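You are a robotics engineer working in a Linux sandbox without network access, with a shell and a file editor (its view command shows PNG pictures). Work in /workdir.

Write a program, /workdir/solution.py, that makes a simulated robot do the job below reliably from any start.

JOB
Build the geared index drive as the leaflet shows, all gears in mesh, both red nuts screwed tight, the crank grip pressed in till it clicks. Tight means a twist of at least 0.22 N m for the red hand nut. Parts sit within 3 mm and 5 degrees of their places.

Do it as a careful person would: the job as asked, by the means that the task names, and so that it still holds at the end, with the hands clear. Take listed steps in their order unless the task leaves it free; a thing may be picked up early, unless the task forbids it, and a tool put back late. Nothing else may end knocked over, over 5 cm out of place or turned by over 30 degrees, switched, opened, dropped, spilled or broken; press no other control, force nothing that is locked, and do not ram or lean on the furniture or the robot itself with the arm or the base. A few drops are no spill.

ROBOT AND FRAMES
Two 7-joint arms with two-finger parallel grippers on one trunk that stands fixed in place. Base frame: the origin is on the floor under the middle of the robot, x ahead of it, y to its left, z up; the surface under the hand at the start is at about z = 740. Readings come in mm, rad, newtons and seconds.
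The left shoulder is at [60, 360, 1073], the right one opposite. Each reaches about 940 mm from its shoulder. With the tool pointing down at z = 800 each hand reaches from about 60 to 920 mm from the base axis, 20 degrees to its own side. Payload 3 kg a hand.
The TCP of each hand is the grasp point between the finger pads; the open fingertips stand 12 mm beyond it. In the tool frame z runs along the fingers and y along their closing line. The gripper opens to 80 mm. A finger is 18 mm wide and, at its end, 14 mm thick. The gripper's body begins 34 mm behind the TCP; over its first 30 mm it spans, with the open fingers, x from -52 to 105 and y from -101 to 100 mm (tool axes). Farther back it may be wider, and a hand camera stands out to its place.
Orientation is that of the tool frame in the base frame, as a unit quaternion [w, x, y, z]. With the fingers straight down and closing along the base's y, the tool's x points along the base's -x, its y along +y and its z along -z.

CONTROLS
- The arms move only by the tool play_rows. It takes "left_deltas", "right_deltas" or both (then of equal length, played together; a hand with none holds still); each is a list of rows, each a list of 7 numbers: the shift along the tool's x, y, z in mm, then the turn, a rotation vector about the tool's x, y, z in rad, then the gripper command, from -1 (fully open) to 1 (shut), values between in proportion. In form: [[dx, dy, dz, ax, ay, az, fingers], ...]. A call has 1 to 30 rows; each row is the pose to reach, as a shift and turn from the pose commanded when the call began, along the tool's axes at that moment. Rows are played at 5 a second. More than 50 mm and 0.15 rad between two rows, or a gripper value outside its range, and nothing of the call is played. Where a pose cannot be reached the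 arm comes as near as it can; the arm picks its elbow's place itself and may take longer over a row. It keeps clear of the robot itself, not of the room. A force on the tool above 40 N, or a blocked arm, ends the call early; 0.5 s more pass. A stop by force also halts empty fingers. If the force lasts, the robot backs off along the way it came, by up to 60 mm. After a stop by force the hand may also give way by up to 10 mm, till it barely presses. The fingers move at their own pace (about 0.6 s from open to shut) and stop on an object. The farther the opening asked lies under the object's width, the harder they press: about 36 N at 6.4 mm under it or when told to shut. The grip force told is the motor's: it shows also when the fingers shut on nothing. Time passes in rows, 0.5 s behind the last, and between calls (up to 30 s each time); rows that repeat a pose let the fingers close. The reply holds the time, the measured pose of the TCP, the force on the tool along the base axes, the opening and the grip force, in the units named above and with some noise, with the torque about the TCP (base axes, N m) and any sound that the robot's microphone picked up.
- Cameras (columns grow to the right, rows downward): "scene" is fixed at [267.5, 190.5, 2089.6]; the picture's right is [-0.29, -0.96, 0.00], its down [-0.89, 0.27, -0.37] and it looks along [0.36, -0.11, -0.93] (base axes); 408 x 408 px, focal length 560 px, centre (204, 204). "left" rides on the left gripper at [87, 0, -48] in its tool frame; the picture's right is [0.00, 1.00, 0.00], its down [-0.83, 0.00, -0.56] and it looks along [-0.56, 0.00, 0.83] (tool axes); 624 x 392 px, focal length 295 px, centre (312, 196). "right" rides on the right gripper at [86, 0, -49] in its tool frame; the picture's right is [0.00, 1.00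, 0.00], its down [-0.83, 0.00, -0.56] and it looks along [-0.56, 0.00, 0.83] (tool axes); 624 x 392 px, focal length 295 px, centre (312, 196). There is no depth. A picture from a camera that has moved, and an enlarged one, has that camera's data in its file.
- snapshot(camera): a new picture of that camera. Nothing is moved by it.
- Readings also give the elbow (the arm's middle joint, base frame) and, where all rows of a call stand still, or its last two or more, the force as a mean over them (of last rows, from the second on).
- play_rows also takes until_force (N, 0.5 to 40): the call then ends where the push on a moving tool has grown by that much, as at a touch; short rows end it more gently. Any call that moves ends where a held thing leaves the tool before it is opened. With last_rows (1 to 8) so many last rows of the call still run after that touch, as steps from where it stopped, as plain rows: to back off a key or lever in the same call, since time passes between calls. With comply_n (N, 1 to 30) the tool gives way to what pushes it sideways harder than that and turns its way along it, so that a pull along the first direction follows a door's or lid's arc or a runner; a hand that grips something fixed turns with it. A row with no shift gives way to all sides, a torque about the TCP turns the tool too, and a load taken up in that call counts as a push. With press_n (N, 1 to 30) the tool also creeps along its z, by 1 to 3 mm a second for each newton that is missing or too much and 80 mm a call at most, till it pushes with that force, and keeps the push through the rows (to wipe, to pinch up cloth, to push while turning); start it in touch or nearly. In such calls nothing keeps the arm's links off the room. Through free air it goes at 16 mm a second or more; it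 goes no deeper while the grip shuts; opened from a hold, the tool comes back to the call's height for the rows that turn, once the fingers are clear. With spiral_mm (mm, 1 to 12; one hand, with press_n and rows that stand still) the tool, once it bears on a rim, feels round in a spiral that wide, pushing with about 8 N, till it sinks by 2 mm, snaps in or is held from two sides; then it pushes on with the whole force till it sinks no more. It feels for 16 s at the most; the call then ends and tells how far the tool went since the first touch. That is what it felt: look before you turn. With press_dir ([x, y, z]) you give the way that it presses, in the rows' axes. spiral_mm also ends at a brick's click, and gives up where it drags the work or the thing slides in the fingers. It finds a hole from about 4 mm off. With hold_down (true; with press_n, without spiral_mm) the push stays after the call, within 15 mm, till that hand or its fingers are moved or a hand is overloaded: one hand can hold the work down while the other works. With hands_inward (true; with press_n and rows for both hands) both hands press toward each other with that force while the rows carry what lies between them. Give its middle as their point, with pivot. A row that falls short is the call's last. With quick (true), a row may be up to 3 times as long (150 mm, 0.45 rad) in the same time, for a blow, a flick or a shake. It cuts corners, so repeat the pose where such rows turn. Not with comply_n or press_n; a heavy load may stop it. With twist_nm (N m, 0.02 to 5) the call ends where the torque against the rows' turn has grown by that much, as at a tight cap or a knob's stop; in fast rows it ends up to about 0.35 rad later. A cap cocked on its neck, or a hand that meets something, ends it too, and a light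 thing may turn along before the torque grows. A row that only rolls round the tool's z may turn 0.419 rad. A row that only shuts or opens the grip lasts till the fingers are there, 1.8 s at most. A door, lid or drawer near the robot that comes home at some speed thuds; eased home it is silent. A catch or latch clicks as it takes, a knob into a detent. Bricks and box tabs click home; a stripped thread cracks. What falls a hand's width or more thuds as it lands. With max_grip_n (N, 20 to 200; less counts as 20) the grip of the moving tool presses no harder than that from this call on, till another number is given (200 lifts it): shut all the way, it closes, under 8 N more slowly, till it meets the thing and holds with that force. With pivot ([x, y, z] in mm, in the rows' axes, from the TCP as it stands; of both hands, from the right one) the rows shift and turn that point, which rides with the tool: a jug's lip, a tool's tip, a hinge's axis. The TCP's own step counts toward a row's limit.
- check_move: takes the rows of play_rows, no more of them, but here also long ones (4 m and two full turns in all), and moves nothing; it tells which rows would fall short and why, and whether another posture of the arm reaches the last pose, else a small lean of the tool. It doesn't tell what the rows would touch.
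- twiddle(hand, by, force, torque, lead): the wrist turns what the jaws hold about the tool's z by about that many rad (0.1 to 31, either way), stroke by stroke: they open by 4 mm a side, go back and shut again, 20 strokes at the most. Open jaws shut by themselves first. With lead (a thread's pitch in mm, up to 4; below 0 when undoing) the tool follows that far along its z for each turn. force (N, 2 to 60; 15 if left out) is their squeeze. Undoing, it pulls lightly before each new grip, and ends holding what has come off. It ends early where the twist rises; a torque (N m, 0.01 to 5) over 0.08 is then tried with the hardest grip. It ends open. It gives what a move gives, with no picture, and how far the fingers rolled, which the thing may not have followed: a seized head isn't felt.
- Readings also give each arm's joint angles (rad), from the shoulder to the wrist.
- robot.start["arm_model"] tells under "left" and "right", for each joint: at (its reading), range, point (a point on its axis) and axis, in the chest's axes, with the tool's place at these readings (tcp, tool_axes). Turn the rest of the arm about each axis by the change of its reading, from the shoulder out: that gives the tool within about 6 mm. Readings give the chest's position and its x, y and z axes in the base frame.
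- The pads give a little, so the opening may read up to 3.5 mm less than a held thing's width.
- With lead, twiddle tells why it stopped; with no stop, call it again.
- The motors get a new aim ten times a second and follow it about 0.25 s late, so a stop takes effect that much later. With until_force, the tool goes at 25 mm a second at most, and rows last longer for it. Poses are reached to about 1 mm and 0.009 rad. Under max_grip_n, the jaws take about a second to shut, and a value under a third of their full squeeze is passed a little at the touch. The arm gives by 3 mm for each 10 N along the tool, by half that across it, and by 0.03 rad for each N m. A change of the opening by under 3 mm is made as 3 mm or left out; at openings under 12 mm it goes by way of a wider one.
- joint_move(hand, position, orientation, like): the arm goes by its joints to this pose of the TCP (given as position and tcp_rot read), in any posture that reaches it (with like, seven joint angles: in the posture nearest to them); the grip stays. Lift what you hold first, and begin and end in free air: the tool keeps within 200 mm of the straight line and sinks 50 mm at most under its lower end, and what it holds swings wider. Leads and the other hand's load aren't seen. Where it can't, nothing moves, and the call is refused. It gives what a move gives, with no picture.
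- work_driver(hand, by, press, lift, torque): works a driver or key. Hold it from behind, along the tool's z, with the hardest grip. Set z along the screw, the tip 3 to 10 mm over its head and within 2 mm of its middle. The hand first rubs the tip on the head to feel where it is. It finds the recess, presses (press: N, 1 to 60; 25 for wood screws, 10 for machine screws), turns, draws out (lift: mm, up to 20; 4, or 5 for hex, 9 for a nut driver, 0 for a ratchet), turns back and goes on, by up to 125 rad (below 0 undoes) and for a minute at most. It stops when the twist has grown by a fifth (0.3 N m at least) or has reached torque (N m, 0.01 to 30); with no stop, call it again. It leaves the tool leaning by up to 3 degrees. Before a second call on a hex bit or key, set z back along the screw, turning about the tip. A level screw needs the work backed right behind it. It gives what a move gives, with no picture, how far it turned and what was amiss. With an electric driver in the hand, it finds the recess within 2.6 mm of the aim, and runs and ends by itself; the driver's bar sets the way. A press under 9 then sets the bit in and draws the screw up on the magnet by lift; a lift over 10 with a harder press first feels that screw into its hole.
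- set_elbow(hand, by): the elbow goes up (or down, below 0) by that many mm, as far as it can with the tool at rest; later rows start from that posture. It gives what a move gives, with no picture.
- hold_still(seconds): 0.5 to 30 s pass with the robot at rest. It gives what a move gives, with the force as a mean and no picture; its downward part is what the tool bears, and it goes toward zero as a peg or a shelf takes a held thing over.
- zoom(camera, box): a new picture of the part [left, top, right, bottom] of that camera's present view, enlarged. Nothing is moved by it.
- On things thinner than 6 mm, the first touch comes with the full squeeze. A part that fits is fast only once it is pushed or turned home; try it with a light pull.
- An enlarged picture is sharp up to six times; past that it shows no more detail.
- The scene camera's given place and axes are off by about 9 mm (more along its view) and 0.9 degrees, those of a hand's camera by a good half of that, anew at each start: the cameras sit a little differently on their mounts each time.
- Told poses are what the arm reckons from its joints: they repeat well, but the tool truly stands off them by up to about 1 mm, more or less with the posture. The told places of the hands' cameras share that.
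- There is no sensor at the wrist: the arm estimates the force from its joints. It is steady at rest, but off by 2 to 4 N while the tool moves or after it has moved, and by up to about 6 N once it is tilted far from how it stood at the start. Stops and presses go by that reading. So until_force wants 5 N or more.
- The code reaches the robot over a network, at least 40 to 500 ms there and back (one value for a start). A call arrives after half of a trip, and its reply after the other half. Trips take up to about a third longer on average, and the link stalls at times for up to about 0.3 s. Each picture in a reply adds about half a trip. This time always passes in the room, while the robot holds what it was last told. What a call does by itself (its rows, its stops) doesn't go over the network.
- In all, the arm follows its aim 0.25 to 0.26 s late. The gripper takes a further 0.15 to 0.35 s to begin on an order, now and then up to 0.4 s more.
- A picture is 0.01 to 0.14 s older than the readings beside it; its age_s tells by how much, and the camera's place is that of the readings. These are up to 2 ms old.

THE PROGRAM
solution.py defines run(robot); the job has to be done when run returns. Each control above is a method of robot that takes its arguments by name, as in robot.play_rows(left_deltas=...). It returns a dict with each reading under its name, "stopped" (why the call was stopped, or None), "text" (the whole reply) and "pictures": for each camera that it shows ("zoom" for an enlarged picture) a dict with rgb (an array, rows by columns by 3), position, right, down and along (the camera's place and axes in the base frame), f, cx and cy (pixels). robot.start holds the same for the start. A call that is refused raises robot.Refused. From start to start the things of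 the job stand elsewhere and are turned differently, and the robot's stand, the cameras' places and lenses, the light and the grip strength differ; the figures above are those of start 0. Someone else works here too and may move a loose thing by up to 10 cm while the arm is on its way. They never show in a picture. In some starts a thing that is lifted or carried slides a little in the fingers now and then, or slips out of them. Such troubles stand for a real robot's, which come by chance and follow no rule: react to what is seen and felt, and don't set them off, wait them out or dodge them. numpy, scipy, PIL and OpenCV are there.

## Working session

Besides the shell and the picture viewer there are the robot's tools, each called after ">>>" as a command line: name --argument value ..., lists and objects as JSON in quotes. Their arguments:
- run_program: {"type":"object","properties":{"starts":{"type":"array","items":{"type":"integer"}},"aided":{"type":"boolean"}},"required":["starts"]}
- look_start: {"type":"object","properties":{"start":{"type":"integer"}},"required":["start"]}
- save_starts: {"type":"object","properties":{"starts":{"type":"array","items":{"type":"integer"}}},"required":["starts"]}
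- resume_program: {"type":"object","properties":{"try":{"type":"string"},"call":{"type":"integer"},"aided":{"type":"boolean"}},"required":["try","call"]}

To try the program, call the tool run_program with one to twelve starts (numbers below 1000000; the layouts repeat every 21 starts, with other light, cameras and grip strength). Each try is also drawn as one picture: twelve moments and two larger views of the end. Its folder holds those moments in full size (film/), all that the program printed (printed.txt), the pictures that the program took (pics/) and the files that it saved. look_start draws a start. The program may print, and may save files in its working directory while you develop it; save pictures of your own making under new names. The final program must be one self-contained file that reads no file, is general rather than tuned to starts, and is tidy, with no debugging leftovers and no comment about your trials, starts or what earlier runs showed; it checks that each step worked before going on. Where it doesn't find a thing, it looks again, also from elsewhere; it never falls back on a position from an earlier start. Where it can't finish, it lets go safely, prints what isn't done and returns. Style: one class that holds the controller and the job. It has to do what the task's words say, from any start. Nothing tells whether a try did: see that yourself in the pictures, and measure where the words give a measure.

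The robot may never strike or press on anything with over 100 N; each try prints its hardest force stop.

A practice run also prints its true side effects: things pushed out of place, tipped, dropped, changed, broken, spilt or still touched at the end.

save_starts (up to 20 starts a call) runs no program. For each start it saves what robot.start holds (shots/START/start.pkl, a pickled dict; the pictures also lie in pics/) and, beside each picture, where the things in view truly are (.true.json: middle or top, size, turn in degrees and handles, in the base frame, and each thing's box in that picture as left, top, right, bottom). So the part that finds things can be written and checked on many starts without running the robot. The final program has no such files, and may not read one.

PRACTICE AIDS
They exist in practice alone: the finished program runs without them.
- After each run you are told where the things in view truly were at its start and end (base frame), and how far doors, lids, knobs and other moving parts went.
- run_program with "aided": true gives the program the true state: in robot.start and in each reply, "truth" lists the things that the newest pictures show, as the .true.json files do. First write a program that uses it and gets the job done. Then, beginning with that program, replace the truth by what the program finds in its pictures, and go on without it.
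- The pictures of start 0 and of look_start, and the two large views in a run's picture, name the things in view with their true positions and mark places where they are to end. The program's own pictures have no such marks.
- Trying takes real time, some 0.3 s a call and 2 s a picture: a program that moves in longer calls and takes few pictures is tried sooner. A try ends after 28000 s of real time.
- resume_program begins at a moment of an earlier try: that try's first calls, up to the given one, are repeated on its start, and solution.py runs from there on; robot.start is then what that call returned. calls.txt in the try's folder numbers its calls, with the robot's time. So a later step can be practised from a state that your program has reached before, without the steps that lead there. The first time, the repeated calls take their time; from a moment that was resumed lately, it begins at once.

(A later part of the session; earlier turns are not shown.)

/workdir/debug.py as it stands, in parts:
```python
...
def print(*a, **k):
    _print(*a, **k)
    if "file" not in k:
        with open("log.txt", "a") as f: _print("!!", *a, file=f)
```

```bash
cd /workdir && sed -n 420,760p job.py
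```

```text
        return [self.view_from(hand, x, y, 215) for x, y in spots]

    def ground(self, at):
        """The height of what lies under a spot: the base, the peg board or the bench top."""
        for sort, pose, top in ((BASE, self.base, 0), (BOARD, self.board.pose, BOARD_HEIGHT)):
            if pose is not None and np.all(np.abs(apply(inverse(pose), at)[:2]) < sort.face.outline.max(0)):
                return pose[2, 3] + top
        return self.bench_level()

    def behind_leaflet(self, at):
        at, wall = apply(inverse(self.base), at), apply(inverse(self.base), self.leaflet)
        wall = wall[np.abs(wall[:, 0] - at[0]) < 8]
        return len(wall) > 0 and at[1] > wall[:, 1].min()

    def sightings(self, sort, views, lost):
        """Things of this sort that stand on the ground in the views, as (merit, pose)."""
        usual = BOARD_HEIGHT if sort.name in ON_BOARD else 0
        heights = {usual, 0, BOARD_HEIGHT, BASE_HEIGHT} if lost else {usual}
        found = []
        for view, height in product(views, heights):
            for merit, pose in find(view, sort, self.bench_level() + height):
                at = pose[:3, 3]
                known = sort is not BOARD and self.board.pose is not None
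                ground = self.ground(at) if known else self.bench_level() + usual
                if merit > 0.5 and abs(at[2] - ground) < 4.5 and not self.behind_leaflet(at):
                    in_socket = sort is GRIP and ground > self.bench_level()
                    found.append((merit, flat(*at[:2], ground + in_socket, yaw_of(pose))))
        return found

    def spot_all(self, views):
        """Find the loose things anew; one that doesn't show stays where it was last seen."""
        loose = [part for part in self.parts if not part.fitted and not part.hand]
        loose.insert(len(loose) if self.board.pose is None else 0, self.board)
        for sort in {part.sort.name: part.sort for part in loose}.values():
            alike = [part for part in loose if part.sort is sort]
            before = [part.pose for part in alike if part.pose is not None]
            for part in alike:
                part.pose = None
            self.screened(views)
            found = [(0.45 if any(in_sight(v, apply(pose, sort.cloud)).mean() > 0.9 for v in views) else 0.75, pose)
                     for pose in before]
            found += self.sightings(sort, views, self.bench is not None and len(before) < len(alike))
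            self.note("spot", sort.name, [(round(m, 2), p[:3, 3].round()) for m, p in sorted(found, key=lambda f: -f[0])[:6]])  #DBG
            for _, pose in sorted(found, key=lambda f: -f[0]):
                taken = [other for other_sort, other in self.standing() if other_sort is not BASE and other_sort is not BOARD]
                if alike and all(norm(other[:3, 3] - pose[:3, 3]) > 15 for other in taken):
                    alike.pop(0).pose = pose

    def map_bench(self, views):
        """The outline of the bench top, and the leaflet as a leaning wall behind the base."""
        tops, feet = [], []
        for view in self.screened(views):
            points, pixels, inside = plan_view(view, self.bench_level(), 5.0)
            inside[inside] = in_sight(view, points[inside])
            colours = sample(bench_tones(view), pixels)
            blue = cv2.erode(np.uint8(is_bench(colours) & (colours[..., 1] - colours[..., 0] > -0.15) & inside), None)
            tops.append(points[blue > 0, :2])
            paper = cv2.erode(np.uint8((likeness(colours, (0.17, -0.2, 0.4)) > 0.3) & inside), np.ones((2, 2)))
            feet.append(points[paper > 0])
        self.bench = cv2.convexHull(np.float32(np.vstack(tops)))
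        feet = apply(inverse(self.base), np.vstack(feet))
        feet = feet[(feet[:, 1] > 140) & (np.abs(feet[:, 0]) < 400)]
        walls = []
        for x in range(-400, 400, 10):
            column = np.sort(feet[np.abs(feet[:, 0] - x) <= 5, 1])
            if len(column) > 8:
                walls += [(x, column[2] - 5 + 0.42 * z, z - BASE_HEIGHT) for z in range(0, 280, 12)]
        self.leaflet = apply(self.base, np.reshape(walls, (-1, 3)))
        self.note("leaflet", self.leaflet[::24 * 5, :2].round().tolist(), "bench", cv2.boundingRect(self.bench))  #DBG

    def search(self, part):
        """Look for a part whose place isn't known: round where it last was, then all over the bench."""
        places = [("left", -70, 0, 0), ("left", -70, 290, 0), ("left", 60, 280, 0), ("left", 50, 60, 0),
                  ("right", -70, -300, 0), ("right", 50, -280, 0), ("left", -190, 0, 0), ("left", 0, 100, -2.6),
                  ("left", -50, 400, 1.0), ("right", -50, -400, -1.0)]
        if part.last_seen is not None:
            x, y = part.last_seen[:2] - self.base[:2, 3]
            hand = "left" if y > -150 else "right"
            places = [(hand, x - 60 * np.cos(yaw), y - 60 * np.sin(yaw), yaw) for yaw in (0, -1.0, 1.0)] + places
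        for hand, x, y, yaw in places:
            self.spot_all([self.view_from(hand, x, y, 215, yaw)])
            if all(other.pose is not None for other in self.parts if other.sort is part.sort):
                return
        if part.pose is None:
            raise RuntimeError(f"the {part.sort.name} wasn't found")

    def relocate(self, hand, part):
        """Measure a loose part from close by."""
        views = self.screened([self.look(hand, apply(part.pose, part.sort.cloud))], part)
        pose, share = fit_any_turn(views, part.sort, part.pose, (3, 3, 0.3, 0, 0, 0.05), (5, 3, 1.5, 0.8, 0.6))
        self.note("relocate", part.sort.name, share, pose, views=views, sort=part.sort)  #DBG
        if share < 0.5:
            self.lose(part)
            raise RuntimeError(f"the {part.sort.name} isn't where it was seen")
        part.pose = pose

    def confirm(self, hand, part):
        """Measure a loose part from close by, and see that what was planned for it still holds."""
        seen = part.pose
        self.relocate(hand, part)
        turn = yaw_of(part.pose) - yaw_of(seen)
        rest = wrap(turn, 2 * np.pi / (part.sort.folds or 1))
        if norm(part.pose[:2, 3] - seen[:2, 3]) > 6 or abs(rest) > 0.15:
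            raise RuntimeError(f"the {part.sort.name} has moved")
        part.pose = part.pose @ flat(0, 0, 0, rest - turn)

    def measure_hold(self, hand):
        """Measure how the part sits between the fingers."""
        part = self.held(hand)
        around = np.vstack([apply(self.tool(hand) @ frame((0, 0, z)) @ part.pose, part.sort.cloud) for z in (0, 4)])
        views = self.screened([self.look(hand, around)], part)
        tool = views[0].tool
        pads = frame((0, 0, 6))
        spread = (2, 0.7, 2, 0.01, 0.06, 0.04 if part.sort.folds else 0.001)
        best = None
        slides = [(0, 0, 0)] + [(x, z, a) for a in (0, 0.2, -0.2) for z in (0, 5) for x in (0, 5, -5)][1:]
        for x, z, angle in slides:
            guess = pads @ frame((x, 0, z), (0, angle, 0)) @ inverse(pads) @ part.pose

            def model(change, view=None):
                return tool @ pads @ frame(change[:3], change[3:]) @ inverse(pads) @ guess

            change, share = fit_edges(views, part.sort.solids, model, spread, (3, 2, 1, 0.6, 0.4))
            if best is None or share > best[0] + 0.02:
                best = share, inverse(tool) @ model(change)
            if best[0] > 0.7:
                break
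        self.note("hold", part.sort.name, best[0], tool @ best[1], "moved", best[1][:3, 3] - part.pose[:3, 3], np.degrees(turn_of(best[1] @ inverse(part.pose))), "width", self.opening(hand), views=views, sort=part.sort)  #DBG
        if best[0] < 0.4:
            raise RuntimeError(f"the {part.sort.name} doesn't show clearly in the fingers")
        part.pose = best[1]

    def measure_base(self, hand, marks):
        """Measure the base anew with this hand, most finely at the marks (groups of world points)."""
        views = self.screened([self.look(hand)] + [self.look(hand, points) for points in marks], BASE)
        pose, share = fit_pose(views, BASE, self.base, (2, 2, 1, 0.001, 0.001, 0.005), (4, 2.5, 1.5, 1))
        if share < 0.5:
            raise RuntimeError("the base doesn't show clearly")
        pins = SimpleNamespace(solids=BASE.solids[2:], folds=1)
        pose, pin_share = fit_pose(views, pins, pose, (0.7, 0.7, 0.4, 0.001, 0.001, 0.003), (1.5, 1, 0.6))
        self.note("base", share, pin_share, pose, views=views[::-1], sort=BASE)  #DBG
        middle = apply(inverse(self.base), np.vstack(marks).mean(0))
        self.base = flat(*apply(pose, middle), yaw_of(pose)) @ frame(-middle)
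        return views

    def measure_fitted(self, part, views, sink=0.3):
        """Measure a part on the base; returns the share of its edges that showed."""
        self.screened(views, part)
        pose, share = fit_any_turn(views, part.sort, self.pose_of(part), (0.5, 0.5, sink, 0, 0, 0.05), (3, 2, 1, 0.6))
        self.note("fitted", part.sort.name, share, pose, "local", inverse(self.base) @ pose, views=views[::-1], sort=part.sort)  #DBG
        if share > 0.45:
            part.pose = inverse(self.base) @ pose
        return share

    # ------------------------------------------------------------ planning

    def seats(self, part):
        """The world poses that count as this part's place; its turn suits the gear or square that it meets."""
        sort, mate = part.sort, part.mate
        seat = flat(*part.pin[:2], part.level)
        if sort is CRANK_GEAR:
            seat = seat @ flat(0, 0, 0, np.pi / 12 - 2 * wrap(yaw_of(mate.pose), MIDDLE_GEAR.pitch))
        elif sort is INDEX_GEAR:
            seat = seat @ flat(0, 0, 0, np.pi / 30 - 0.4 * wrap(yaw_of(mate.pose), PINION.pitch))
        elif sort is PINION:
            seat = flat(*mate.pose[:2, 3], part.level, yaw_of(mate.pose))
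        elif sort is ARM:
            outward = np.radians(195)
            seat = flat(*mate.pose[:2, 3], part.level, outward + wrap(yaw_of(mate.pose) - outward, np.pi / 2))
            seat = seat @ flat(13, 0, 0)
        elif sort is GRIP:
            seat = flat(*apply(mate.pose, (17, 0, 0))[:2], part.level, yaw_of(mate.pose))
        return [self.base @ seat @ flat(0, 0, 0, a) for a in np.arange(0, 6.28, 2 * np.pi / (sort.folds or 24))]

    @staticmethod
    def entry(part):
        """How far over its place a part is when it first meets what it goes onto."""
        return {"pinion": 32, "crank arm": 12, "crank grip": 10}.get(part.sort.name, part.pin[2] - part.level)

    def strain(self, hand, tool, gap):
        """How awkward a pose is: little room, a stretched arm, a wound-up wrist."""
        return (max(0, 8 - gap) ** 2 / 4 + max(0, 30 - self.spare_reach(hand, tool)) ** 2 / 60
                + abs(self.roll(hand, tool)[0]))

    def pickups(self, part, pose, cloud=None, tilts=(0, 12, 22, 32)):
        """Every workable grasp of the part at this pose, the easiest first."""
        cloud, own = self.obstacles(part) if cloud is None else cloud, apply(pose, part.sort.cloud)
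        cloud = cloud[norm(cloud[:, :2] - pose[:2, 3]) < 260 + part.sort.radius]
        options = []
        for hand, (rank, way), tilt in product(SIDE, enumerate(part.sort.grasps), {s * t for t in tilts for s in (1, -1)}):
            for angle in way.angles:
                hold = hold_pose(way, angle, np.radians(tilt))
                tool = pose @ hold
                if not self.reaches(hand, tool):
                    continue
                for play in (14, 7):
                    opening = way.width + play
                    gap = min(self.hand_gap(tool, opening, cloud), box_gap(own, tool, hand_boxes(opening)[4:]))
                    if gap > 3.5:
                        break
                if gap > 1.5:
                    cost = self.strain(hand, tool, gap) + abs(tilt) / 3 + 2 * rank + (14 - play) / 4
                    options.append(SimpleNamespace(hand=hand, hold=hold, way=way, opening=opening, tilt=tilt, cost=cost))
        return sorted(options, key=lambda option: option.cost)

    def best_seat(self, part, hand, hold, width, cloud):
        """The easiest way to fit a part held like this: (cost, seat, how far short of it the hand must stop)."""
        options = []
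        for seat in self.seats(part):
            tool = seat @ hold
            if not self.reaches(hand, tool, 12):
                continue
            for short in range(0, 33, 4) if part.sort.name in SLEEVES else (0,):
                gap = self.hand_gap(raised(tool, short), width + 8, cloud)
                if gap > 2.5:
                    options.append((self.strain(hand, tool, gap) + short / 3, seat, short))
                    break
        return min(options, key=lambda option: option[0], default=None)

    def direct_plan(self, part, pose, cloud=None):
        """The best grasp at this pose from which the part can go straight to its place, if there is one."""
        options = self.pickups(part, pose, cloud, (0,) if part.sort.name in ("nut", "crank grip", "bridge") else (0, 12))
        cloud, best, known = self.obstacles(part), None, {}
        cloud = cloud[norm(cloud[:, :2] - self.base[:2, 3]) < 330]
        for option in options:
            if best and option.cost > best[0]:
                break
            key = option.hand, option.tilt, option.way.width, round(wrap(heading(option.hold) + 0.01, 2 * np.pi / (part.sort.folds or 24)), 2)
            if key not in known:
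                known[key] = self.best_seat(part, option.hand, option.hold, option.way.width, cloud)
            if known[key] and (best is None or option.cost + known[key][0] < best[0]):
                best = option.cost + known[key][0], option
        return best

    def rest_for(self, part, hand, hold, opening):
        """A free pose on the bench where the hand can put the part, and from where it can be fitted."""
        cloud, options = self.obstacles(part), []
        low = cloud[cloud[:, 2] < self.bench_level() + 60]
        spots = sorted(product(range(-230, 80, 25), range(-300, 400, 40)), key=lambda s: np.hypot(s[0] + 160, s[1] + 50))
        for x, y in spots:
            at = self.base[:2, 3] + (x, y)
            if norm(low[:, :2] - at).min() < 35 or cv2.pointPolygonTest(self.bench, tuple(map(float, at)), True) < 35:
                continue
            poses = []
            for yaw in np.radians(np.arange(0, 360, 15)):
                pose = flat(*at, self.bench_level(), yaw + yaw_of(self.base))
                tool = pose @ hold
                if self.reaches(hand, tool, 20) and box_gap(low, pose, bounds(part.sort)) > 18:
                    gap = self.hand_gap(tool, opening, cloud)
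                    if gap > 2:
                        poses.append((self.strain(hand, tool, gap), pose))
            for cost, pose in sorted(poses, key=lambda p: p[0])[:6:2]:
                plan = self.direct_plan(part, pose)
                if plan:
                    options.append((cost + plan[0], pose))
            if len(options) >= 3:
                break
        if not options:
            raise RuntimeError(f"no free place to put the {part.sort.name}")
        return min(options, key=lambda option: option[0])[1]

    # ------------------------------------------------------------ handling

    def pick(self, part, option):
        """Look at the part from just over it, take it, and lift it clear."""
        hand = option.hand
        self.take_turn(hand)
        self.jaw[hand] = float(option.opening)
        over = 28 + max(0, part.sort.height - option.way.floor - 10)
        self.travel(hand, raised(part.pose @ option.hold, over))
        self.confirm(hand, part)
        goal = part.pose @ option.hold
        self.move(hand, raised(goal, over - 8), 15)
        self.move(hand, raised(goal, 3), 5, until_force=9)
        if self.height_over(hand, goal) > 5.5:
            self.lose(part)
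            self.rise(hand, over)
            raise RuntimeError(f"the fingers met something over the {part.sort.name}")
        self.settle(hand, raised(goal, 3))
        if self.move(hand, goal, 1.5, until_force=6):
            self.rise(hand, 3)
        self.set_jaws(hand, 0)
        self.note("gripped", self.opening(hand), self.state[f"{hand}_finger_force"], self.state[f"{hand}_contact_force"])  #DBG
        if not -5 < self.opening(hand) - option.way.width < 3:
            self.lose(part)
            self.set_jaws(hand, option.opening)
            self.rise(hand, over)
            raise RuntimeError(f"the grasp of the {part.sort.name} failed")
        part.pose, part.hand = inverse(self.tool(hand)) @ part.pose, hand
        self.rise(hand, 30, 8)

    def let_go(self, hand, fitted=False, lift=35):
        part = self.held(hand)
        pose = self.pose_of(part)
        part.pose, part.hand, part.fitted = inverse(self.base) @ pose if fitted else pose, None, fitted
        self.set_jaws(hand, self.opening(hand) + 10)
        self.rise(hand, lift, 10)

    def put_down(self, hand):
        """Stand the held part on a free piece of the bench, to be taken again in a better way."""
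        part = self.held(hand)
        rest = self.rest_for(part, hand, inverse(part.pose), self.opening(hand) + 10)
        self.note("rest", rest)  #DBG
        self.travel(hand, raised(rest @ inverse(part.pose), 30))
        self.measure_hold(hand)
        goal = rest @ inverse(part.pose)
        self.move(hand, raised(goal, 10), 10)
        self.move(hand, raised(goal, -1), 2, until_force=7)
        if self.tool(hand)[2, 3] > goal[2, 3] + 3:
            self.rise(hand, 30)
            self.felt = np.vstack([self.felt, apply(rest, part.sort.cloud)])
            raise RuntimeError("something lies where the part was to be put")
        self.let_go(hand)
        part.pose = flat(*part.pose[:2, 3], self.bench_level(), yaw_of(part.pose))

    def ferry(self, part):
        """Move a loose part to a free place from where it can be fitted."""
        options = self.pickups(part, part.pose)
        if not options:
            raise RuntimeError(f"the {part.sort.name} can't be taken where it lies")
        self.note("ferry", part.sort.name, options[0].cost, options[0].hand, options[0].tilt, np.degrees(heading(part.pose @ options[0].hold)))  #DBG
        self.pick(part, options[0])
        self.put_down(part.hand)

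    def slide_plan(self, part, cloud):
        """The shortest way to slide the bridge to where it can be taken by its middle: hand, hold and poses."""
        start, way, body = part.pose, part.sort.grasps[0], bounds(part.sort)
        low = cloud[cloud[:, 2] < self.bench_level() + 16]
        presses = []
        for hand, tilt, spot, angle in product(SIDE, (16, 24, 32, 40, 46), (0, 40, -40, 85, -85, 103, -103), (90, -90)):
            hold = tool_pose((spot, 0, part.sort.height), np.radians(angle), -np.radians(tilt)) @ frame((9, 0, -FINGERTIP))
            if self.reaches(hand, start @ hold, 12) and self.hand_gap(start @ hold, SLIDE_OPENING, cloud) > 4:
                presses.append((hand, hold))
        holds = [hold_pose(way, angle, 0) for angle in way.angles]
        shifts = product(range(-130, 1, 10), range(-380, 381, 20), np.radians((0, 5, -5, 10, -10, 20, -20, 35, -35)))
        for x, y, turn in sorted(shifts, key=lambda s: np.hypot(s[0], s[1]) + 200 * abs(s[2])):
            goal = flat(*start[:3, 3] + (x, y, 0), yaw_of(start) + turn)
            if not any(self.reaches("left", goal @ hold, 16) for hold in holds) or box_gap(low, goal, body) < 4:
                continue
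            if self.hand_gap(goal @ holds[0], way.width + 14, low) < 4 or not self.direct_plan(part, goal, cloud):
                continue
```

```bash
cd /workdir && sed -n 760,1030p job.py; cat debug.py build.py devtools.py main_std.py ed.py lg.sh
```

```text
                continue
            for pace in (1, 2, 4):
                poses = [flat(*start[:3, 3] + (x * t ** pace, y * t, 0), yaw_of(start) + turn * t ** pace)
                         for t in np.linspace(0, 1, 29)[1:]]
                if min(box_gap(low, pose, body) for pose in poses[2:]) < 2.5:
                    continue
                for hand, hold in presses:
                    if all(self.reaches(hand, pose @ hold, 12) and self.hand_gap(pose @ hold, SLIDE_OPENING, cloud) > 4
                           for pose in poses[::-3]):
                        return hand, hold, poses
        raise RuntimeError(f"no way to slide the {part.sort.name} within reach")

    def slide(self, part):
        """The bridge lies too far off to be grasped: clear the way and draw it nearer with the fingertips."""
        loose = [p for p in self.parts if p.sort.name in ("crank arm", "nut") and p.pose is not None and not p.fitted
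                 and self.pickups(p, p.pose)]
        hand, hold, poses = self.slide_plan(part, self.obstacles(part, *loose))
        self.note("slide", hand, part.pose @ hold, "to", poses[-1])  #DBG
        for other in loose:
            cloud = apply(other.pose, other.sort.cloud)
            if (min(min(box_gap(cloud, pose, bounds(part.sort)), self.hand_gap(pose @ hold, SLIDE_OPENING, cloud))
                    for pose in poses) < 6 or not self.direct_plan(part, poses[-1], cloud)):
                self.ferry(other)
                return
        self.take_turn(hand)
        self.jaw[hand] = SLIDE_OPENING
        self.travel(hand, raised(part.pose @ hold, 40))
        self.confirm(hand, part)
        self.move(hand, raised(part.pose @ hold, 7), 15)
        self.rise(hand, -12, 2, until_force=6)
        start = self.tool(hand)
        hold = inverse(part.pose) @ start
        reply = self.play(hand, [inverse(start) @ pose @ hold for pose in poses], press_n=10,
                          press_dir=[float(v) for v in -start[2, :3]])
        self.note("slid", self.tool(hand), self.state[f"{hand}_contact_force"])  #DBG
        part.pose = self.tool(hand) @ inverse(hold)
        part.pose = flat(*part.pose[:2, 3], self.bench_level(), yaw_of(part.pose))
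        self.rise(hand, 90)
        self.relocate(hand, part)

    def fetch(self, part):
        """Get the part into the hand that will fit it, by way of the bench if need be."""
        for _ in range(5):
            if part.pose is None:
                self.search(part)
            plan = self.direct_plan(part, part.pose)
            if plan:
                self.note("direct", part.sort.name, plan[0], plan[1].hand, plan[1].tilt, np.degrees(heading(part.pose @ plan[1].hold)))  #DBG
                self.pick(part, plan[1])
                return part.hand
            if part.sort is BRIDGE:
                self.slide(part)
            else:
                self.ferry(part)
        raise RuntimeError(f"the {part.sort.name} couldn't be brought within reach")

    def marks(self, part):
        """Groups of world points on what the part goes onto."""
        if part.sort.name in SQUARE_FITS:
            mate = part.mate
            ring = mate.sort.solids[-1].holes[1] if part.sort is GRIP else mate.sort.solids[-1].outline
            ring = 1.3 * (ring - ring.mean(0)) + ring.mean(0)
            return [apply(self.pose_of(mate), np.c_[ring, np.full(4, mate.sort.height + 0.5)])]
        return [apply(self.base, [(x + dx, y + dy, top - dz) for dx, dy in circle(6)[::8] for dz in (0, 10)])
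                for x, y, top in ((LEFT_STUD, RIGHT_STUD) if part.sort is BRIDGE else (part.pin,))]

    def sight(self, hand, part, over):
        """From near the pose over, where the held part doesn't hide it, measure the place that it goes to."""
        marks, cloud, options = self.marks(part), self.obstacles(), []
        for back, side, up in product((0, 25, 50, 75), (0, 40, -40, 75, -75), (20, 45, 75)):
            tool = flat(*apply(flat(0, 0, 0, heading(over)), (back, side, up))) @ over
            if self.reaches(hand, tool, 15) and self.gap(hand, tool, cloud) > 10:
                camera = self.screened([self.camera_at(hand, tool)], BASE)[0]
                seen = in_sight(camera, np.vstack(marks), 15).mean()
                options.append((norm(np.array([back, side, up])) / 400 - seen * len(marks), tool))
        if not options:
            raise RuntimeError("no place to look from")
        self.travel(hand, min(options, key=lambda option: option[0])[1])
        views = [self.look(hand, marks[0])] if part.sort.name in SQUARE_FITS else self.measure_base(hand, marks)
        if part.mate and self.measure_fitted(part.mate, views) < 0.45:
            raise RuntimeError(f"the {part.mate.sort.name} doesn't show clearly")

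    def aim(self, hand, part):
        """Where the tool must be with the held part in its place, and how far short of that it must stop."""
        best = self.best_seat(part, hand, inverse(part.pose), self.opening(hand), self.obstacles())
        if best is None:
            raise RuntimeError(f"the {part.sort.name} can't be fitted as it is held")
        return best[1] @ inverse(part.pose), best[2]

    def height_over(self, hand, goal):
        return self.tool(hand)[2, 3] - goal[2, 3]

    def insert(self, hand, part):
        """Line the held part up over its place and lower it as far as it goes; returns the tool's pose at the seat."""
        entry = self.entry(part)
        clear = max(entry, 76 - part.level if part.sort.radius > 40 else 0)
        self.sight(hand, part, raised(self.aim(hand, part)[0], clear))
        self.travel(hand, raised(self.aim(hand, part)[0], clear + 17))
        self.measure_hold(hand)
        goal, short = self.aim(hand, part)
        self.move(hand, raised(goal, clear + 8), 15)
        self.move(hand, raised(goal, entry + 3), 8)
        self.settle(hand, raised(goal, entry + 3))
        self.note("lined up", self.tool(hand)[:3, 3] - goal[:3, 3], np.degrees(turn_of(self.tool(hand) @ inverse(goal))), "short", short)  #DBG
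        enough = {"nut": 9, "crank grip": 6.5}.get(part.sort.name, short + 1.5)
        for attempt in range(3):
            self.rise(hand, (short or -1) - self.height_over(hand, goal), 2.5, until_force=9)
            self.note("lowered", self.tool(hand)[:3, 3] - goal[:3, 3], self.state[f"{hand}_contact_force"], self.state[f"{hand}_moment"])  #DBG
            if self.height_over(hand, goal) > enough and attempt < 2:
                self.ease_in(hand, part, goal, attempt)
            if self.height_over(hand, goal) < enough:
                return goal
        self.rise(hand, entry + 25 - self.height_over(hand, goal), 5)
        raise RuntimeError(f"the {part.sort.name} didn't go down")

    def ease_in(self, hand, part, goal, attempt):
        """Under a light push, feel round for the pin or hole, or turn to and fro for the teeth or the square."""
        square = part.sort.name in SQUARE_FITS
        if attempt == 0 and (square or self.height_over(hand, goal) > self.entry(part) - 5):
            self.play(hand, [np.eye(4)] * 3, press_n=8, spiral_mm=3)
        else:
            axis = part.pose @ frame((-13 if part.sort is ARM else 0, 0, 0))
            swing = min(0.09, (0.6 if part.sort is BRIDGE else 4) / part.sort.radius)
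            turns = swing * np.sin(np.linspace(0, 4 * np.pi, 21)[1:]) * np.linspace(0.4, 1.1, 20)
            self.play(hand, [axis @ flat(0, 0, 0, a) @ inverse(axis) for a in turns], press_n=6)
        self.note("eased", attempt, self.tool(hand)[:3, 3] - goal[:3, 3], self.tool(hand), self.state[f"{hand}_contact_force"])  #DBG

    def inspect(self, hand, part):
        """See that a part just let go of has come to rest in its place."""
        part.pose = flat(*part.pose[:2, 3], part.level, yaw_of(part.pose))
        for attempt in range(3):
            if attempt:
                self.view_closely(hand, part, (0, 0.3, -1.0)[attempt])
            share = self.measure_fitted(part, [self.look(hand, apply(self.pose_of(part), part.sort.cloud))], 2)
            seated = share > 0.45 and abs(part.pose[2, 3] - part.level) < 2.8
            part.pose[2, 3] = part.level
            if seated:
                return
        self.lose(part)
        raise RuntimeError(f"the {part.sort.name} isn't seated")

    def view_closely(self, hand, part, yaw, tilt=0.0):
        """Bring the camera to where it has the part in the middle of its view."""
        self.jaw[hand] = 80.0
        tool = tool_pose((0, 0, 0), yaw, tilt)
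        camera = tool @ self.lens[hand] @ self.mount[hand]
        middle = apply(self.pose_of(part), part.sort.cloud).mean(0)
        self.travel(hand, self.pulled_in(hand, frame(middle - 200 * camera[:3, 2] - camera[:3, 3]) @ tool))

    def screw(self, hand, part, goal):
        """Run the nut down its stud till it takes the torque on the bridge."""
        tight = False
        for _ in range(8):
            reply = self.call("twiddle", hand=hand, by=31, force=15, torque=NUT_TORQUE, lead=THREAD_PITCH)
            self.note("twiddled", self.tool(hand), self.height_over(hand, goal), self.opening(hand), reply[f"{hand}_contact_force"], reply[f"{hand}_moment"])  #DBG
            height, resists = self.height_over(hand, goal), "torque asked" in (reply["stopped"] or "")
            tight = resists and height < 2.5
            if tight or height < -4:
                break
            if resists:
                self.call("twiddle", hand=hand, by=-2, force=15, torque=2 * NUT_TORQUE, lead=-THREAD_PITCH)
        yaw = heading(self.tool(hand)) - yaw_of(self.base)
        part.pose, part.hand, part.fitted = flat(*part.pin[:2], part.level, yaw), None, True
        self.set_jaws(hand, 48)
        self.rise(hand, 35, 10)
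        if not tight:
            self.lose(part)
            raise RuntimeError("the nut didn't get tight")

    def press(self, hand, part, goal):
        """Rock the grip in under a growing push till it clicks, since the arm tips and jams a straight push."""
        hinge = inverse(self.tool(hand)) @ self.pose_of(part.mate)
        for force, rock in ((13, 4), (16, 5), (20, 6), (25, 6), (30, 7), (30, 7)):
            leans = np.radians(rock) * np.array([0, 0, 0.35, 0.7, 1, 1, 0.7, 0.35, 0, 0, -0.25, 0, 0])
            reply = self.play(hand, [hinge @ frame(turn=(0, a, 0)) @ inverse(hinge) for a in leans], press_n=force)
            self.note("pressed", force, self.tool(hand), self.height_over(hand, goal), reply[f"{hand}_contact_force"])  #DBG
            if reply.get("heard") and ("snap" in reply["heard"] or "click" in reply["heard"]):
                self.rise(hand, 0.3 * force, 2)
                self.move(hand, raised(goal, -1), 2)
                self.let_go(hand, True)
                return
        self.rise(hand, 45, 3)
        raise RuntimeError("the crank grip didn't click")

    def level_crank(self, hand):
        """Seat the crank arm again with the fingertips, as pressing the grip leaves it wedged aslant."""
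        grip = self.parts[-1]
        for _ in range(3):
            arm = self.pose_of(grip.mate)
            spot = min((arm @ tool_pose((-20, 0, ARM.height + FINGERTIP), yaw) for yaw in (0, np.pi)),
                       key=lambda tool: abs(self.roll(hand, tool)[0]))
            self.jaw[hand] = 0.0
            self.travel(hand, raised(spot, 55))
            self.move(hand, raised(spot, 9), 10)
            self.move(hand, raised(spot, -3), 2, until_force=8)
            self.note("tip", self.height_over(hand, spot), self.state[f"{hand}_contact_force"])  #DBG
            if self.height_over(hand, spot) > 2:
                self.play(hand, [np.eye(4)] * 6, press_n=12)
            self.move(hand, frame(2 * arm[:3, 0]) @ self.tool(hand), 1)
            self.rise(hand, 6, 0.7)
            self.rise(hand, 50)
            self.view_closely(hand, grip, yaw_of(arm) - np.pi / 2, np.radians(-25))
            grip.pose = inverse(self.base) @ self.seats(grip)[0]
            views = self.screened([self.look(hand, apply(self.pose_of(grip), GRIP.cloud))], grip)
            pose, share = fit_pose(views, GRIP, self.pose_of(grip), (1.5, 1.5, 1, 0.06, 0.06, 0), (4, 3, 2, 1, 0.6, 0.5))
            self.note("lean", share, pose, "local", inverse(self.base) @ pose, views=views, sort=GRIP)  #DBG
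            if share > 0.6 and lean_of(pose) < np.radians(4.5):
                return
        raise RuntimeError("the crank doesn't stand upright")

    def fit(self, part):
        """One step of the leaflet, checked."""
        hand = part.hand or ("left" if part.fitted else self.fetch(part))
        if not part.fitted:
            goal = self.insert(hand, part)
            if part.sort is NUT:
                self.screw(hand, part, goal)
            elif part.sort is GRIP:
                self.press(hand, part, goal)
            else:
                self.let_go(hand, True, max(35, self.entry(part) - self.height_over(hand, goal)))
        if part.sort is GRIP:
            self.level_crank(hand)
        else:
            self.inspect(hand, part)
        part.done = True

    def persist(self, step, *arguments, tries=7):
        """Do a step, and again after each trouble; returns whether it worked."""
        for attempt in range(tries):
            try:
                self.recover(attempt)
                step(*arguments)
                return True
            except (RuntimeError, self.robot.Refused) as trouble:
                print(f"Trouble: {trouble}")
        return False

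    def recover(self, attempt):
        """After trouble: lift low hands clear, and now and then take a fresh grasp and a fresh look round."""
        for hand in SIDE if attempt else ():
            low = self.bench_level() + 150 - self.tool(hand)[2, 3]
            if low > 0 and self.spare_reach(hand, raised(self.tool(hand), low)) > 5:
                self.rise(hand, low, 8)
            if attempt % 2 == 0 and self.held(hand) and self.held(hand).sort is not GRIP:
                self.put_down(hand)
        if attempt % 3 == 2 and self.bench is not None:
            self.spot_all([view for hand in SIDE if not self.held(hand) for view in self.view_side(hand)])

    def stand_back(self):
        """Put down whatever is still held and take both hands clear."""
        for hand in SIDE:
            if self.held(hand):
                self.put_down(hand)
            self.park(hand)

    def build(self, first=0, last=99):
        for part in self.parts[first:last]:
            if not self.persist(self.fit, part):
                return
            self.checkpoint(part)  #DBG

    def run(self):
        if self.bench is not None or self.persist(self.survey, tries=3):
            self.checkpoint(None)  #DBG
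            self.build(sum(part.done for part in self.parts))
        self.persist(self.stand_back, tries=3)
        missing = [part.sort.name for part in self.parts if not part.done]
        print("Not done: " + ", ".join(missing) if missing else "The drive is built.")
import pickle, time, base64, zlib, traceback
np.set_printoptions(suppress=True, precision=2, linewidth=250)
def _fmt(a):
    if isinstance(a, np.ndarray) and a.shape == (4, 4):
        return f"<{a[0,3]:.1f} {a[1,3]:.1f} {a[2,3]:.1f} yaw {np.degrees(yaw_of(a)):.1f} lean {np.degrees(lean_of(a)):.1f}>"
    if isinstance(a, (float, np.floating)): return f"{a:.2f}"
    return str(a).replace("np.float64", "").replace("np.float32", "").replace("array", "")
class Dev(Builder):
    count = 0; calls = 0; t0 = time.time(); out = []
    def note(self, *a, views=None, sort=None):
        tag = ""
        if views:
            Dev.count += 1
            pose = next(x for x in a if isinstance(x, np.ndarray) and x.shape == (4, 4))
            v = views[0]; img = v.image.clip(0, 255).astype(np.uint8).copy()
            for p in visible_edges(v, sort.solids, pose)[1]:
                cv2.circle(img, tuple(int(t) for t in np.round(p * 16)), 10, (255, 0, 255), -1, cv2.LINE_AA, 4)
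            tag = f"o{Dev.count:03d}"
            cv2.imwrite(f"{tag}_{a[0]}_{sort.name.replace(' ', '_')}.jpg", img[..., ::-1])
            pickle.dump(dict(tag=a[0], sort=sort.name, pose=pose, views=[dict(image=cv2.imencode('.png', w.image.clip(0,255).round().astype(np.uint8))[1], told=w.told, pose=w.pose, f=w.f, centre=w.centre, size=w.size, tool=w.tool) for w in views],
                             width=dict(left=self.opening('left'), right=self.opening('right')), state=self.dump()), open(f"{tag}.pkl", "wb"))
        self.log(f"[{self.robot.n} {self.state['clock']:.0f}s]", tag, *map(_fmt, a))
    def log(self, *a):
        with open("log.txt", "a") as f: print(*a, file=f)
    def dump(self):
        ps = [dict((k, v) for k, v in vars(p).items() if k not in ("sort", "mate", "pin", "level")) for p in self.parts + [self.board]]
        return dict(parts=ps, n=self.robot.n, **{k: getattr(self, k) for k in KEEP})
    def checkpoint(self, part):
        i = -1 if part is None else [p is part for p in self.parts].index(True)
        self.save(f"ck{i + 1:02d}")
    def save(self, name):
        pickle.dump(dict(self.dump(), start=slim(self.robot.start)), open(name + ".pkl", "wb"))
        self.note("CHECKPOINT", name, f"real {time.time() - Dev.t0:.0f}s")
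    def recover(self, attempt):
        if attempt: self.save(f"tr{self.robot.n:04d}")
        super().recover(attempt)
    def restore(self, d):
        for k in KEEP:
            if k in d: setattr(self, k, d[k])
        for p, q in zip(self.parts + [self.board], d["parts"]): vars(p).update({"done": q["fitted"], **q})
KEEP = ("jaw", "mount", "lens", "base", "bench", "leaflet", "arms", "felt", "looks")
def slim(start):
    return {**start, "pictures": {h: {**p, "rgb": np.zeros_like(p["rgb"])} for h, p in start["pictures"].items() if h != "scene"}}
def begin(robot):
    r = Counter(robot)
    if CK is None: return Dev(r)
    r.start = CK["start"]; r.n = CK["n"]
    b = Dev(r); b.restore(CK); b.state.update(robot.start)
    return b
class Counter:
    def __init__(s, robot): s.r = robot; s.n = 0; s.start = robot.start; s.Refused = robot.Refused
    def __getattr__(s, k):
        f = getattr(s.r, k)
        def g(**kw):
            s.n += 1
            r = f(**kw)
            h = kw.get("hand") or kw.get("camera") or ("left" if "left_deltas" in kw else "right")
            if h in SIDE and h + "_position" in r:
                rows = kw.get(h + "_deltas")
                with open("trace.txt", "a") as o: print(s.n, k, h, r["clock"], r[h + "_position"], "F", r[h + "_contact_force"], "M", r[h + "_moment"], "w", r[h + "_gripper_width"], r[h + "_finger_force"], "q", r[h + "_joint angles"], (len(rows), np.round(rows[-1], 2).tolist()) if rows else "", {a: b for a, b in kw.items() if "deltas" not in a}, (r["stopped"] or "")[:70], file=o)
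            if r.get("truth") and k in ("zoom", "snapshot"):
                with open("truth.txt", "a") as o: print(s.n, "; ".join(f"{t['name']} {t['centre']} y{t['yaw']:.0f} t{t['tilt']}" for t in r["truth"] if "centre" in t), file=o)
            extra = [l for l in r["text"].split("\n") if l != r["stopped"] and not l.startswith(("stops so far", "clock", "left_", "right_", "chest", "left joints", "right joints", "taken")) and "f, cx and cy" not in l]
            if extra or r["stopped"]:
                with open("log.txt", "a") as o: print(f"   <{s.n} {k}>", r["stopped"], extra, file=o)
            return r
        return g
_print = print
def print(*a, **k):
    _print(*a, **k)
    if "file" not in k:
        with open("log.txt", "a") as f: _print("!!", *a, file=f)
import sys,os,pickle,base64,zlib
# build.py [final] | build.py [ckpt.pkl]
final=len(sys.argv)>1 and sys.argv[1]=='final'
src=''.join(open(f).read() for f in ('vis.py','parts.py','job.py'))
clean=''.join(l for l in src.splitlines(True) if '#DBG' not in l)
open('lib.py','w').write(src)
if final: src=clean
else:
    src+='\n\n'+open('debug.py').read()
    if len(sys.argv)>1:
        d=pickle.load(open(sys.argv[1],'rb')); print('resume at call',d['n'])
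        if 'start' not in d:
            import numpy as np
            st=pickle.load(open('shots/0/start.pkl','rb')); d['start']={**st,'pictures':{h:{**p,'rgb':np.zeros_like(p['rgb'])} for h,p in st['pictures'].items() if h!='scene'}}
        b=pickle.dumps(d)
        src+=f"\nCK = pickle.loads(zlib.decompress(base64.b64decode({base64.b64encode(zlib.compress(b))!r})))\n"
    else: src+="\nCK = None\n"
    src+=open('main_dev.py').read()
open('solution.py','w').write(src)
from lib import *
import pickle
from PIL import Image
np.set_printoptions(suppress=True,precision=3,linewidth=200)
def overlay(view,solids,pose,sc=1,img=None,col=(255,0,255)):
    if img is None:
        img=cv2.resize(view.image.clip(0,255).astype(np.uint8),None,fx=sc,fy=sc,interpolation=cv2.INTER_CUBIC)
    _,px,n,_=visible_edges(view,solids,pose)
    for p in (px+.5)*sc-.5:
        cv2.circle(img,tuple(np.round(p*16).astype(int)),10,col,-1,cv2.LINE_AA,4)
    return img
def montage(ims,cols,fn):
    w=max(m.shape[1] for m in ims);h=max(m.shape[0] for m in ims)
    o=np.zeros((h*((len(ims)+cols-1)//cols),w*cols,3),np.uint8)
    for k,m in enumerate(ims): o[(k//cols)*h:(k//cols)*h+m.shape[0],(k%cols)*w:(k%cols)*w+m.shape[1]]=m
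    Image.fromarray(o).save(fn)
def back(view,px,z):
    d=view.pose[:3,:3]@np.r_[(np.array(px)-view.centre)/view.f,1]; o=view.pose[:3,3]
    return o+d*(z-o[2])/d[2]
SORTS={k.name:k for k in (BASE,BOARD,WHITE_SPACER,BLUE_SPACER,MIDDLE_GEAR,CRANK_GEAR,PINION,INDEX_GEAR,PILLAR,BRIDGE,NUT,ARM,GRIP)}
def load_obs(fn):
    d=pickle.load(open(fn,'rb')); vs=[]
    for w in d['views']:
        v=SimpleNamespace(**w); v.image=cv2.imdecode(w['image'],1).astype(np.float32); v.blockers=[]; vs.append(v)
    d['views']=vs; d['sort']=SORTS[d['sort']]
    return d
def P(a): return f"<{a[0,3]:.2f} {a[1,3]:.2f} {a[2,3]:.2f} yaw {np.degrees(yaw_of(a)):.2f} lean {np.degrees(lean_of(a)):.2f}>"
def fit_shape(make, p0, sp, obs, reaches=(3,2,1,.6,.5), pose_sp=(1,1,.15,0,0,.03)):
    """obs: list of (views, pose). make(p)->solids with a constant number of edge samples locally"""
    p=np.array(p0,float); sp=np.array(sp,float); poses=[o[1].copy() for o in obs]; ps=np.array(pose_sp,float)
    X=np.zeros((len(obs),6)); z=np.zeros(len(p))
    for reach in reaches:
        rows=[];ms=[];ws=[];sc=[]
        sol=make(p); alt=[make(p+d) for d in np.diag(np.full(len(p),.05))]
        for k,(vs,P0) in enumerate(obs):
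            pose=P0@frame(X[k,:3]*ps[:3],X[k,3:]*ps[3:])
            for v in vs:
                pts,px,n,_=visible_edges(v,sol,pose)
                if len(pts)<8: continue
                eye=apply(inverse(pose),v.pose[:3,3]); per=v.f/np.median(apply(inverse(v.pose),apply(pose,pts))[:,2])
                w=int(np.clip(round(reach*per),2,60)); off,wt=nearest_edges(v,px,n,w)
                J=np.zeros((len(pts),len(p)+6*len(obs)))
                from scipy.spatial import cKDTree
                for j,a in enumerate(alt):
                    q,_=edges_of(a,eye,0.03); i=cKDTree(q).query(pts)[1]
                    q0,_=edges_of(sol,eye,0.03); i0=cKDTree(q0).query(pts)[1]
                    J[:,j]=((project(v,apply(pose,q[i]))-project(v,apply(pose,q0[i0])))*n).sum(1)/.05*sp[j]
                for j in range(6):
                    d=np.zeros(6); d[j]=1e-3*ps[j]
                    J[:,len(p)+6*k+j]=((project(v,apply(pose@frame(d[:3],d[3:]),pts))-px)*n).sum(1)*1e3
                rows.append(J);ms.append(off);ws.append(wt);sc.append(np.full(len(pts),.3*w))
        J=np.vstack(rows);m=np.concatenate(ms);wt=np.concatenate(ws);s=np.concatenate(sc)
        cur=np.r_[z,X.ravel()]; st=np.zeros(J.shape[1])
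        for _ in range(6):
            w=wt/(1+((m-J@st)/s)**2)**2/(2*s)**2
            st=np.linalg.solve((J.T*w)@J+np.eye(len(st)),J.T@(w*m)-cur)
        cur+=st; z=cur[:len(p)]; X=cur[len(p):].reshape(-1,6); p=np.array(p0)+z*sp
        print(reach,p.round(2),np.mean((np.abs(m-J@st)<1.6*s)*np.minimum(1,2*wt)).round(2))
    return p,[o[1]@frame(X[k,:3]*ps[:3],X[k,3:]*ps[3:]) for k,o in enumerate(obs)]
import json
def load_pic(fn):
    j=json.load(open(fn[:-4]+'.json')); 
    p=dict(j); p['rgb']=np.array(Image.open(fn).convert('RGB'))
    return p
def builder_from(state,width=None,start=0):
    s0=pickle.load(open(f'shots/{start}/start.pkl','rb'))
    b=Builder(SimpleNamespace(start=s0)); b.note=lambda *a,**k:None
    for k,v in state.items():
        if k not in('parts','n'): setattr(b,k,v)
    for p,q in zip(b.parts+[b.board],state['parts']): vars(p).update(q)
    return b
def screen_obs(d,but):
    b=builder_from(d['state'])
    for v in d['views']:
        h=min(SIDE,key=lambda h:norm((v.told@b.mount[h]-v.pose).ravel())); v.fingers=finger_solids(d['width'][h])
    if but=='own': but=min((p for p in b.parts if p.sort is d['sort'] and p.pose is not None),key=lambda p:norm((d['views'][0].tool@p.pose if p.hand else b.pose_of(p))[:3,3]-d['pose'][:3,3]))
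    b.screened(d['views'],but); return b
def run(robot):
    b = begin(robot)
    try:
        b.run()
    except Exception:
        print(traceback.format_exc())
class Ed:
    def __init__(s,fn='job.py'): s.fn=fn; s.s=open(fn).read()
    def rep(s,old,new,all=False):
        n=s.s.count(old); assert n>=1,('missing',old); assert all or n==1,('multiple',old)
        s.s=s.s.replace(old,new)
    def between(s,a,b,new):
        i=s.s.index(a); j=s.s.index(b,i) if b else len(s.s)
        s.s=s.s[:i]+new+s.s[j:]
    def save(s): open(s.fn,'w').write(s.s)
#!/bin/sh
sed 's/; the commanded pose now lies on the row.s line, as far along as the tool got//g; s/the force on the tool changed by as much as was asked/TOUCH/g' "$@" | cut -c1-${W:-260}
```

```bash
cd /workdir && cp main_std.py main_dev.py && ls runs runs/016_start21 shots/0 shots/0/pics && cat runs/016_start21/truth.txt | head -3 && python3 -c "
import json;print(json.dumps(json.load(open('shots/0/pics/000_scene.true.json')))[:3500])"
```

```text
runs:
001_start0
003_start0
004_start0
005_start0
006_start0
007_start0
008_start0
009_start0
010_start0
011_start0
012_start0
013_start0
014_start0
015_start1
015_start2
015_start3
016_start21
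016_start22
016_start23
016_start24
016_start25
016_start26
016_start27
016_start28
016_start29
016_start30
016_start31
016_start32

runs/016_start21:
calls.txt
film
film.png
log.txt
pics
printed.txt
solution.py
survey.pkl
trace.txt
truth.txt

shots/0:
pics
start.pkl

shots/0/pics:
000_left.json
000_left.png
000_left.true.json
000_right.json
000_right.png
000_right.true.json
000_scene.json
000_scene.png
000_scene.true.json
4 short white spacer [655.0, 321.0, 753.0] y-73 t0; short white spacer [638.0, 378.0, 753.0] y-73 t0; tall blue spacer [620.0, 436.0, 759.0] y-73 t0; middle gear [644.0, -158.0, 752.0] y-103 t0; crank gear [895.0, 292.0, 760.0] y-98 t0; walnut pinion [648.0, -308.0, 746.0] y-109 t0; marked index gear [796.0, -334.0, 752.0] y-88 t0; beech pillar [717.0, 339.0, 771.0] y-73 t0; beech pillar [700.0, 397.0, 771.0] y-73 t0; cherry bridge [861.0, 22.0, 746.0] y-91 t0; crank arm [848.0, 401.0, 746.0] y-87 t0; red hand nut [765.0, -174.0, 749.0] y-60 t0; red hand nut [828.0, -179.0, 749.0] y-69 t0; crank grip [683.0, 454.0, 771.0] y-73 t0; drive base [730.0, 70.0, 785.0] y-90 t0; peg board [668.0, 390.0, 751.0] y-73 t0
8 short white spacer [655.0, 321.0, 753.0] y-73 t0; short white spacer [638.0, 378.0, 753.0] y-73 t0; tall blue spacer [620.0, 436.0, 759.0] y-73 t0; middle gear [644.0, -158.0, 752.0] y-103 t0; crank gear [895.0, 292.0, 760.0] y-98 t0; walnut pinion [648.0, -308.0, 746.0] y-109 t0; marked index gear [796.0, -334.0, 752.0] y-88 t0; beech pillar [717.0, 339.0, 771.0] y-73 t0; beech pillar [700.0, 397.0, 771.0] y-73 t0; cherry bridge [861.0, 22.0, 746.0] y-91 t0; crank arm [848.0, 401.0, 746.0] y-87 t0; red hand nut [765.0, -174.0, 749.0] y-60 t0; red hand nut [828.0, -179.0, 749.0] y-69 t0; crank grip [683.0, 454.0, 771.0] y-73 t0; drive base [730.0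, 70.0, 785.0] y-90 t0; peg board [668.0, 390.0, 751.0] y-73 t0
11 short white spacer [655.0, 321.0, 753.0] y-73 t0; short white spacer [638.0, 378.0, 753.0] y-73 t0; tall blue spacer [620.0, 436.0, 759.0] y-73 t0; middle gear [644.0, -158.0, 752.0] y-103 t0; crank gear [895.0, 292.0, 760.0] y-98 t0; walnut pinion [648.0, -308.0, 746.0] y-109 t0; marked index gear [796.0, -334.0, 752.0] y-88 t0; beech pillar [717.0, 339.0, 771.0] y-73 t0; beech pillar [700.0, 397.0, 771.0] y-73 t0; cherry bridge [861.0, 22.0, 746.0] y-91 t0; crank arm [848.0, 401.0, 746.0] y-87 t0; red hand nut [765.0, -174.0, 749.0] y-60 t0; red hand nut [828.0, -179.0, 749.0] y-69 t0; crank grip [683.0, 454.0, 771.0] y-73 t0; drive base [730.0, 70.0, 785.0] y-90 t0; peg board [668.0, 390.0, 751.0] y-73 t0
{"time_s": 0.0, "things": [{"name": "short white spacer", "centre": [655.0, 321.0, 753.0], "size": [24.0, 24.0, 8.0], "yaw": -73.0, "tilt": 0, "foot_top_z": [749.0, 757.0], "box": [107, 278, 118, 288]}, {"name": "short white spacer", "centre": [637.0, 378.0, 753.0], "size": [24.0, 24.0, 8.0], "yaw": -73.0, "tilt": 0, "foot_top_z": [749.0, 757.0], "box": [86, 291, 96, 301]}, {"name": "tall blue spacer", "centre": [620.0, 436.0, 759.0], "size": [24.0, 24.0, 21.0], "yaw": -73.0, "tilt": 0, "foot_top_z": [749.0, 770.0], "box": [63, 303, 75, 314]}, {"name": "middle gear", "centre": [644.0, -158.0, 752.0], "size": [103.0, 103.0, 24.0], "yaw": -103.0, "tilt": 0, "foot_top_z": [740.0, 764.0], "box": [275, 217, 316, 256]}, {"name": "crank gear", "centre": [895.0, 293.0, 760.0], "size": [55.0, 55.0, 40.0], "yaw": -98.0, "tilt": 0, "foot_top_z": [740.0, 780.0], "box": [93, 185, 114, 206]}, {"name": "walnut pinion", "centre": [648.0, -308.0, 746.0], "size": [55.0, 55.0, 12.0], "yaw": -109.0, "tilt": 0, "foot_top_z":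 [740.0, 752.0], "box": [338, 209, 361, 231]}, {"name": "marked index gear", "centre": [796.0, -334.0, 752.0], "size": [127.0, 127.0, 24.0], "yaw": -88.0, "tilt": 0, "foot_top_z": [740.0, 763.0], "box": [314, 146, 360, 187]}, {"name": "beech pillar", "centre": [717.0, 339.0, 771.0], "size": [20.0, 20.0, 45.0], "yaw": -73.0, "tilt": 0, "foot_top_z": [749.0, 794.0], "box": [93, 253, 104, 266]}, {"name": "beech pillar", "centre": [700.0, 397.0, 771.0], "size": [20.0, 20.0, 45.0], "yaw": -73.0, "tilt": 0, "foot_top_z": [749.0, 794.0], "box": [71, 266, 83, 278]}, {"name": "cherry bridge", "centre": [861.0, 22.0, 746.0], "size": [262.0, 28.0, 12.0], "yaw": -91.0, "tilt": 0, "foot_top_z": [740.0, 752.0], "box": [174, 164, 253, 193]}, {"name": "crank arm", "centre": [848.0, 401.0, 746.0], "size": [58.0, 32.0, 12.0], "yaw": -87.0, "tilt": 0, "foot_top_z": [740.0, 752.0], "box": [54, 212, 80, 232]}, {"name": "red hand nut", "centre": [765.0, -174.0, 749.0], "size": [36.0, 31.0, 19.0], "yaw": -60.0, "tilt": 0, "foot_top_z": [740.0, 759.0], "box": [279, 186, 293, 199]}, {"name": "red hand nut", "centre": [828.0, -178.0, 749.0], "size": [36.0, 31.0, 19.0], "yaw": -69.0, "tilt": 0, "foot_top_z": [740.0, 759.0], "box": [273, 164, 287, 178]}, {"name": "crank grip", "centre": [683.0, 454.0, 771.0], "size": [21.0, 21.0, 42.0], "yaw": -73.0, "tilt": 0, "foot_top_z": [750.0, 792.0], "box": [50, 279, 60, 290]}, {"name": "drive base", "centre": [730.0, 70.0, 785.0], "size": [290.0, 180.0, 90.0], "yaw": -90.0, "tilt": 0, "foot_top_z": [740.0, 830.0], "box": [179, 183, 265, 256]}, {"name": "peg board", "centre": [668.0, 390.0, 751.0], "size": [195.0, 125.0, 23.0], "yaw": -73.0, "tilt": 0, "foot_top_z": [740.0, 763.0], "box": [39, 247, 126, 329]}]}
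```

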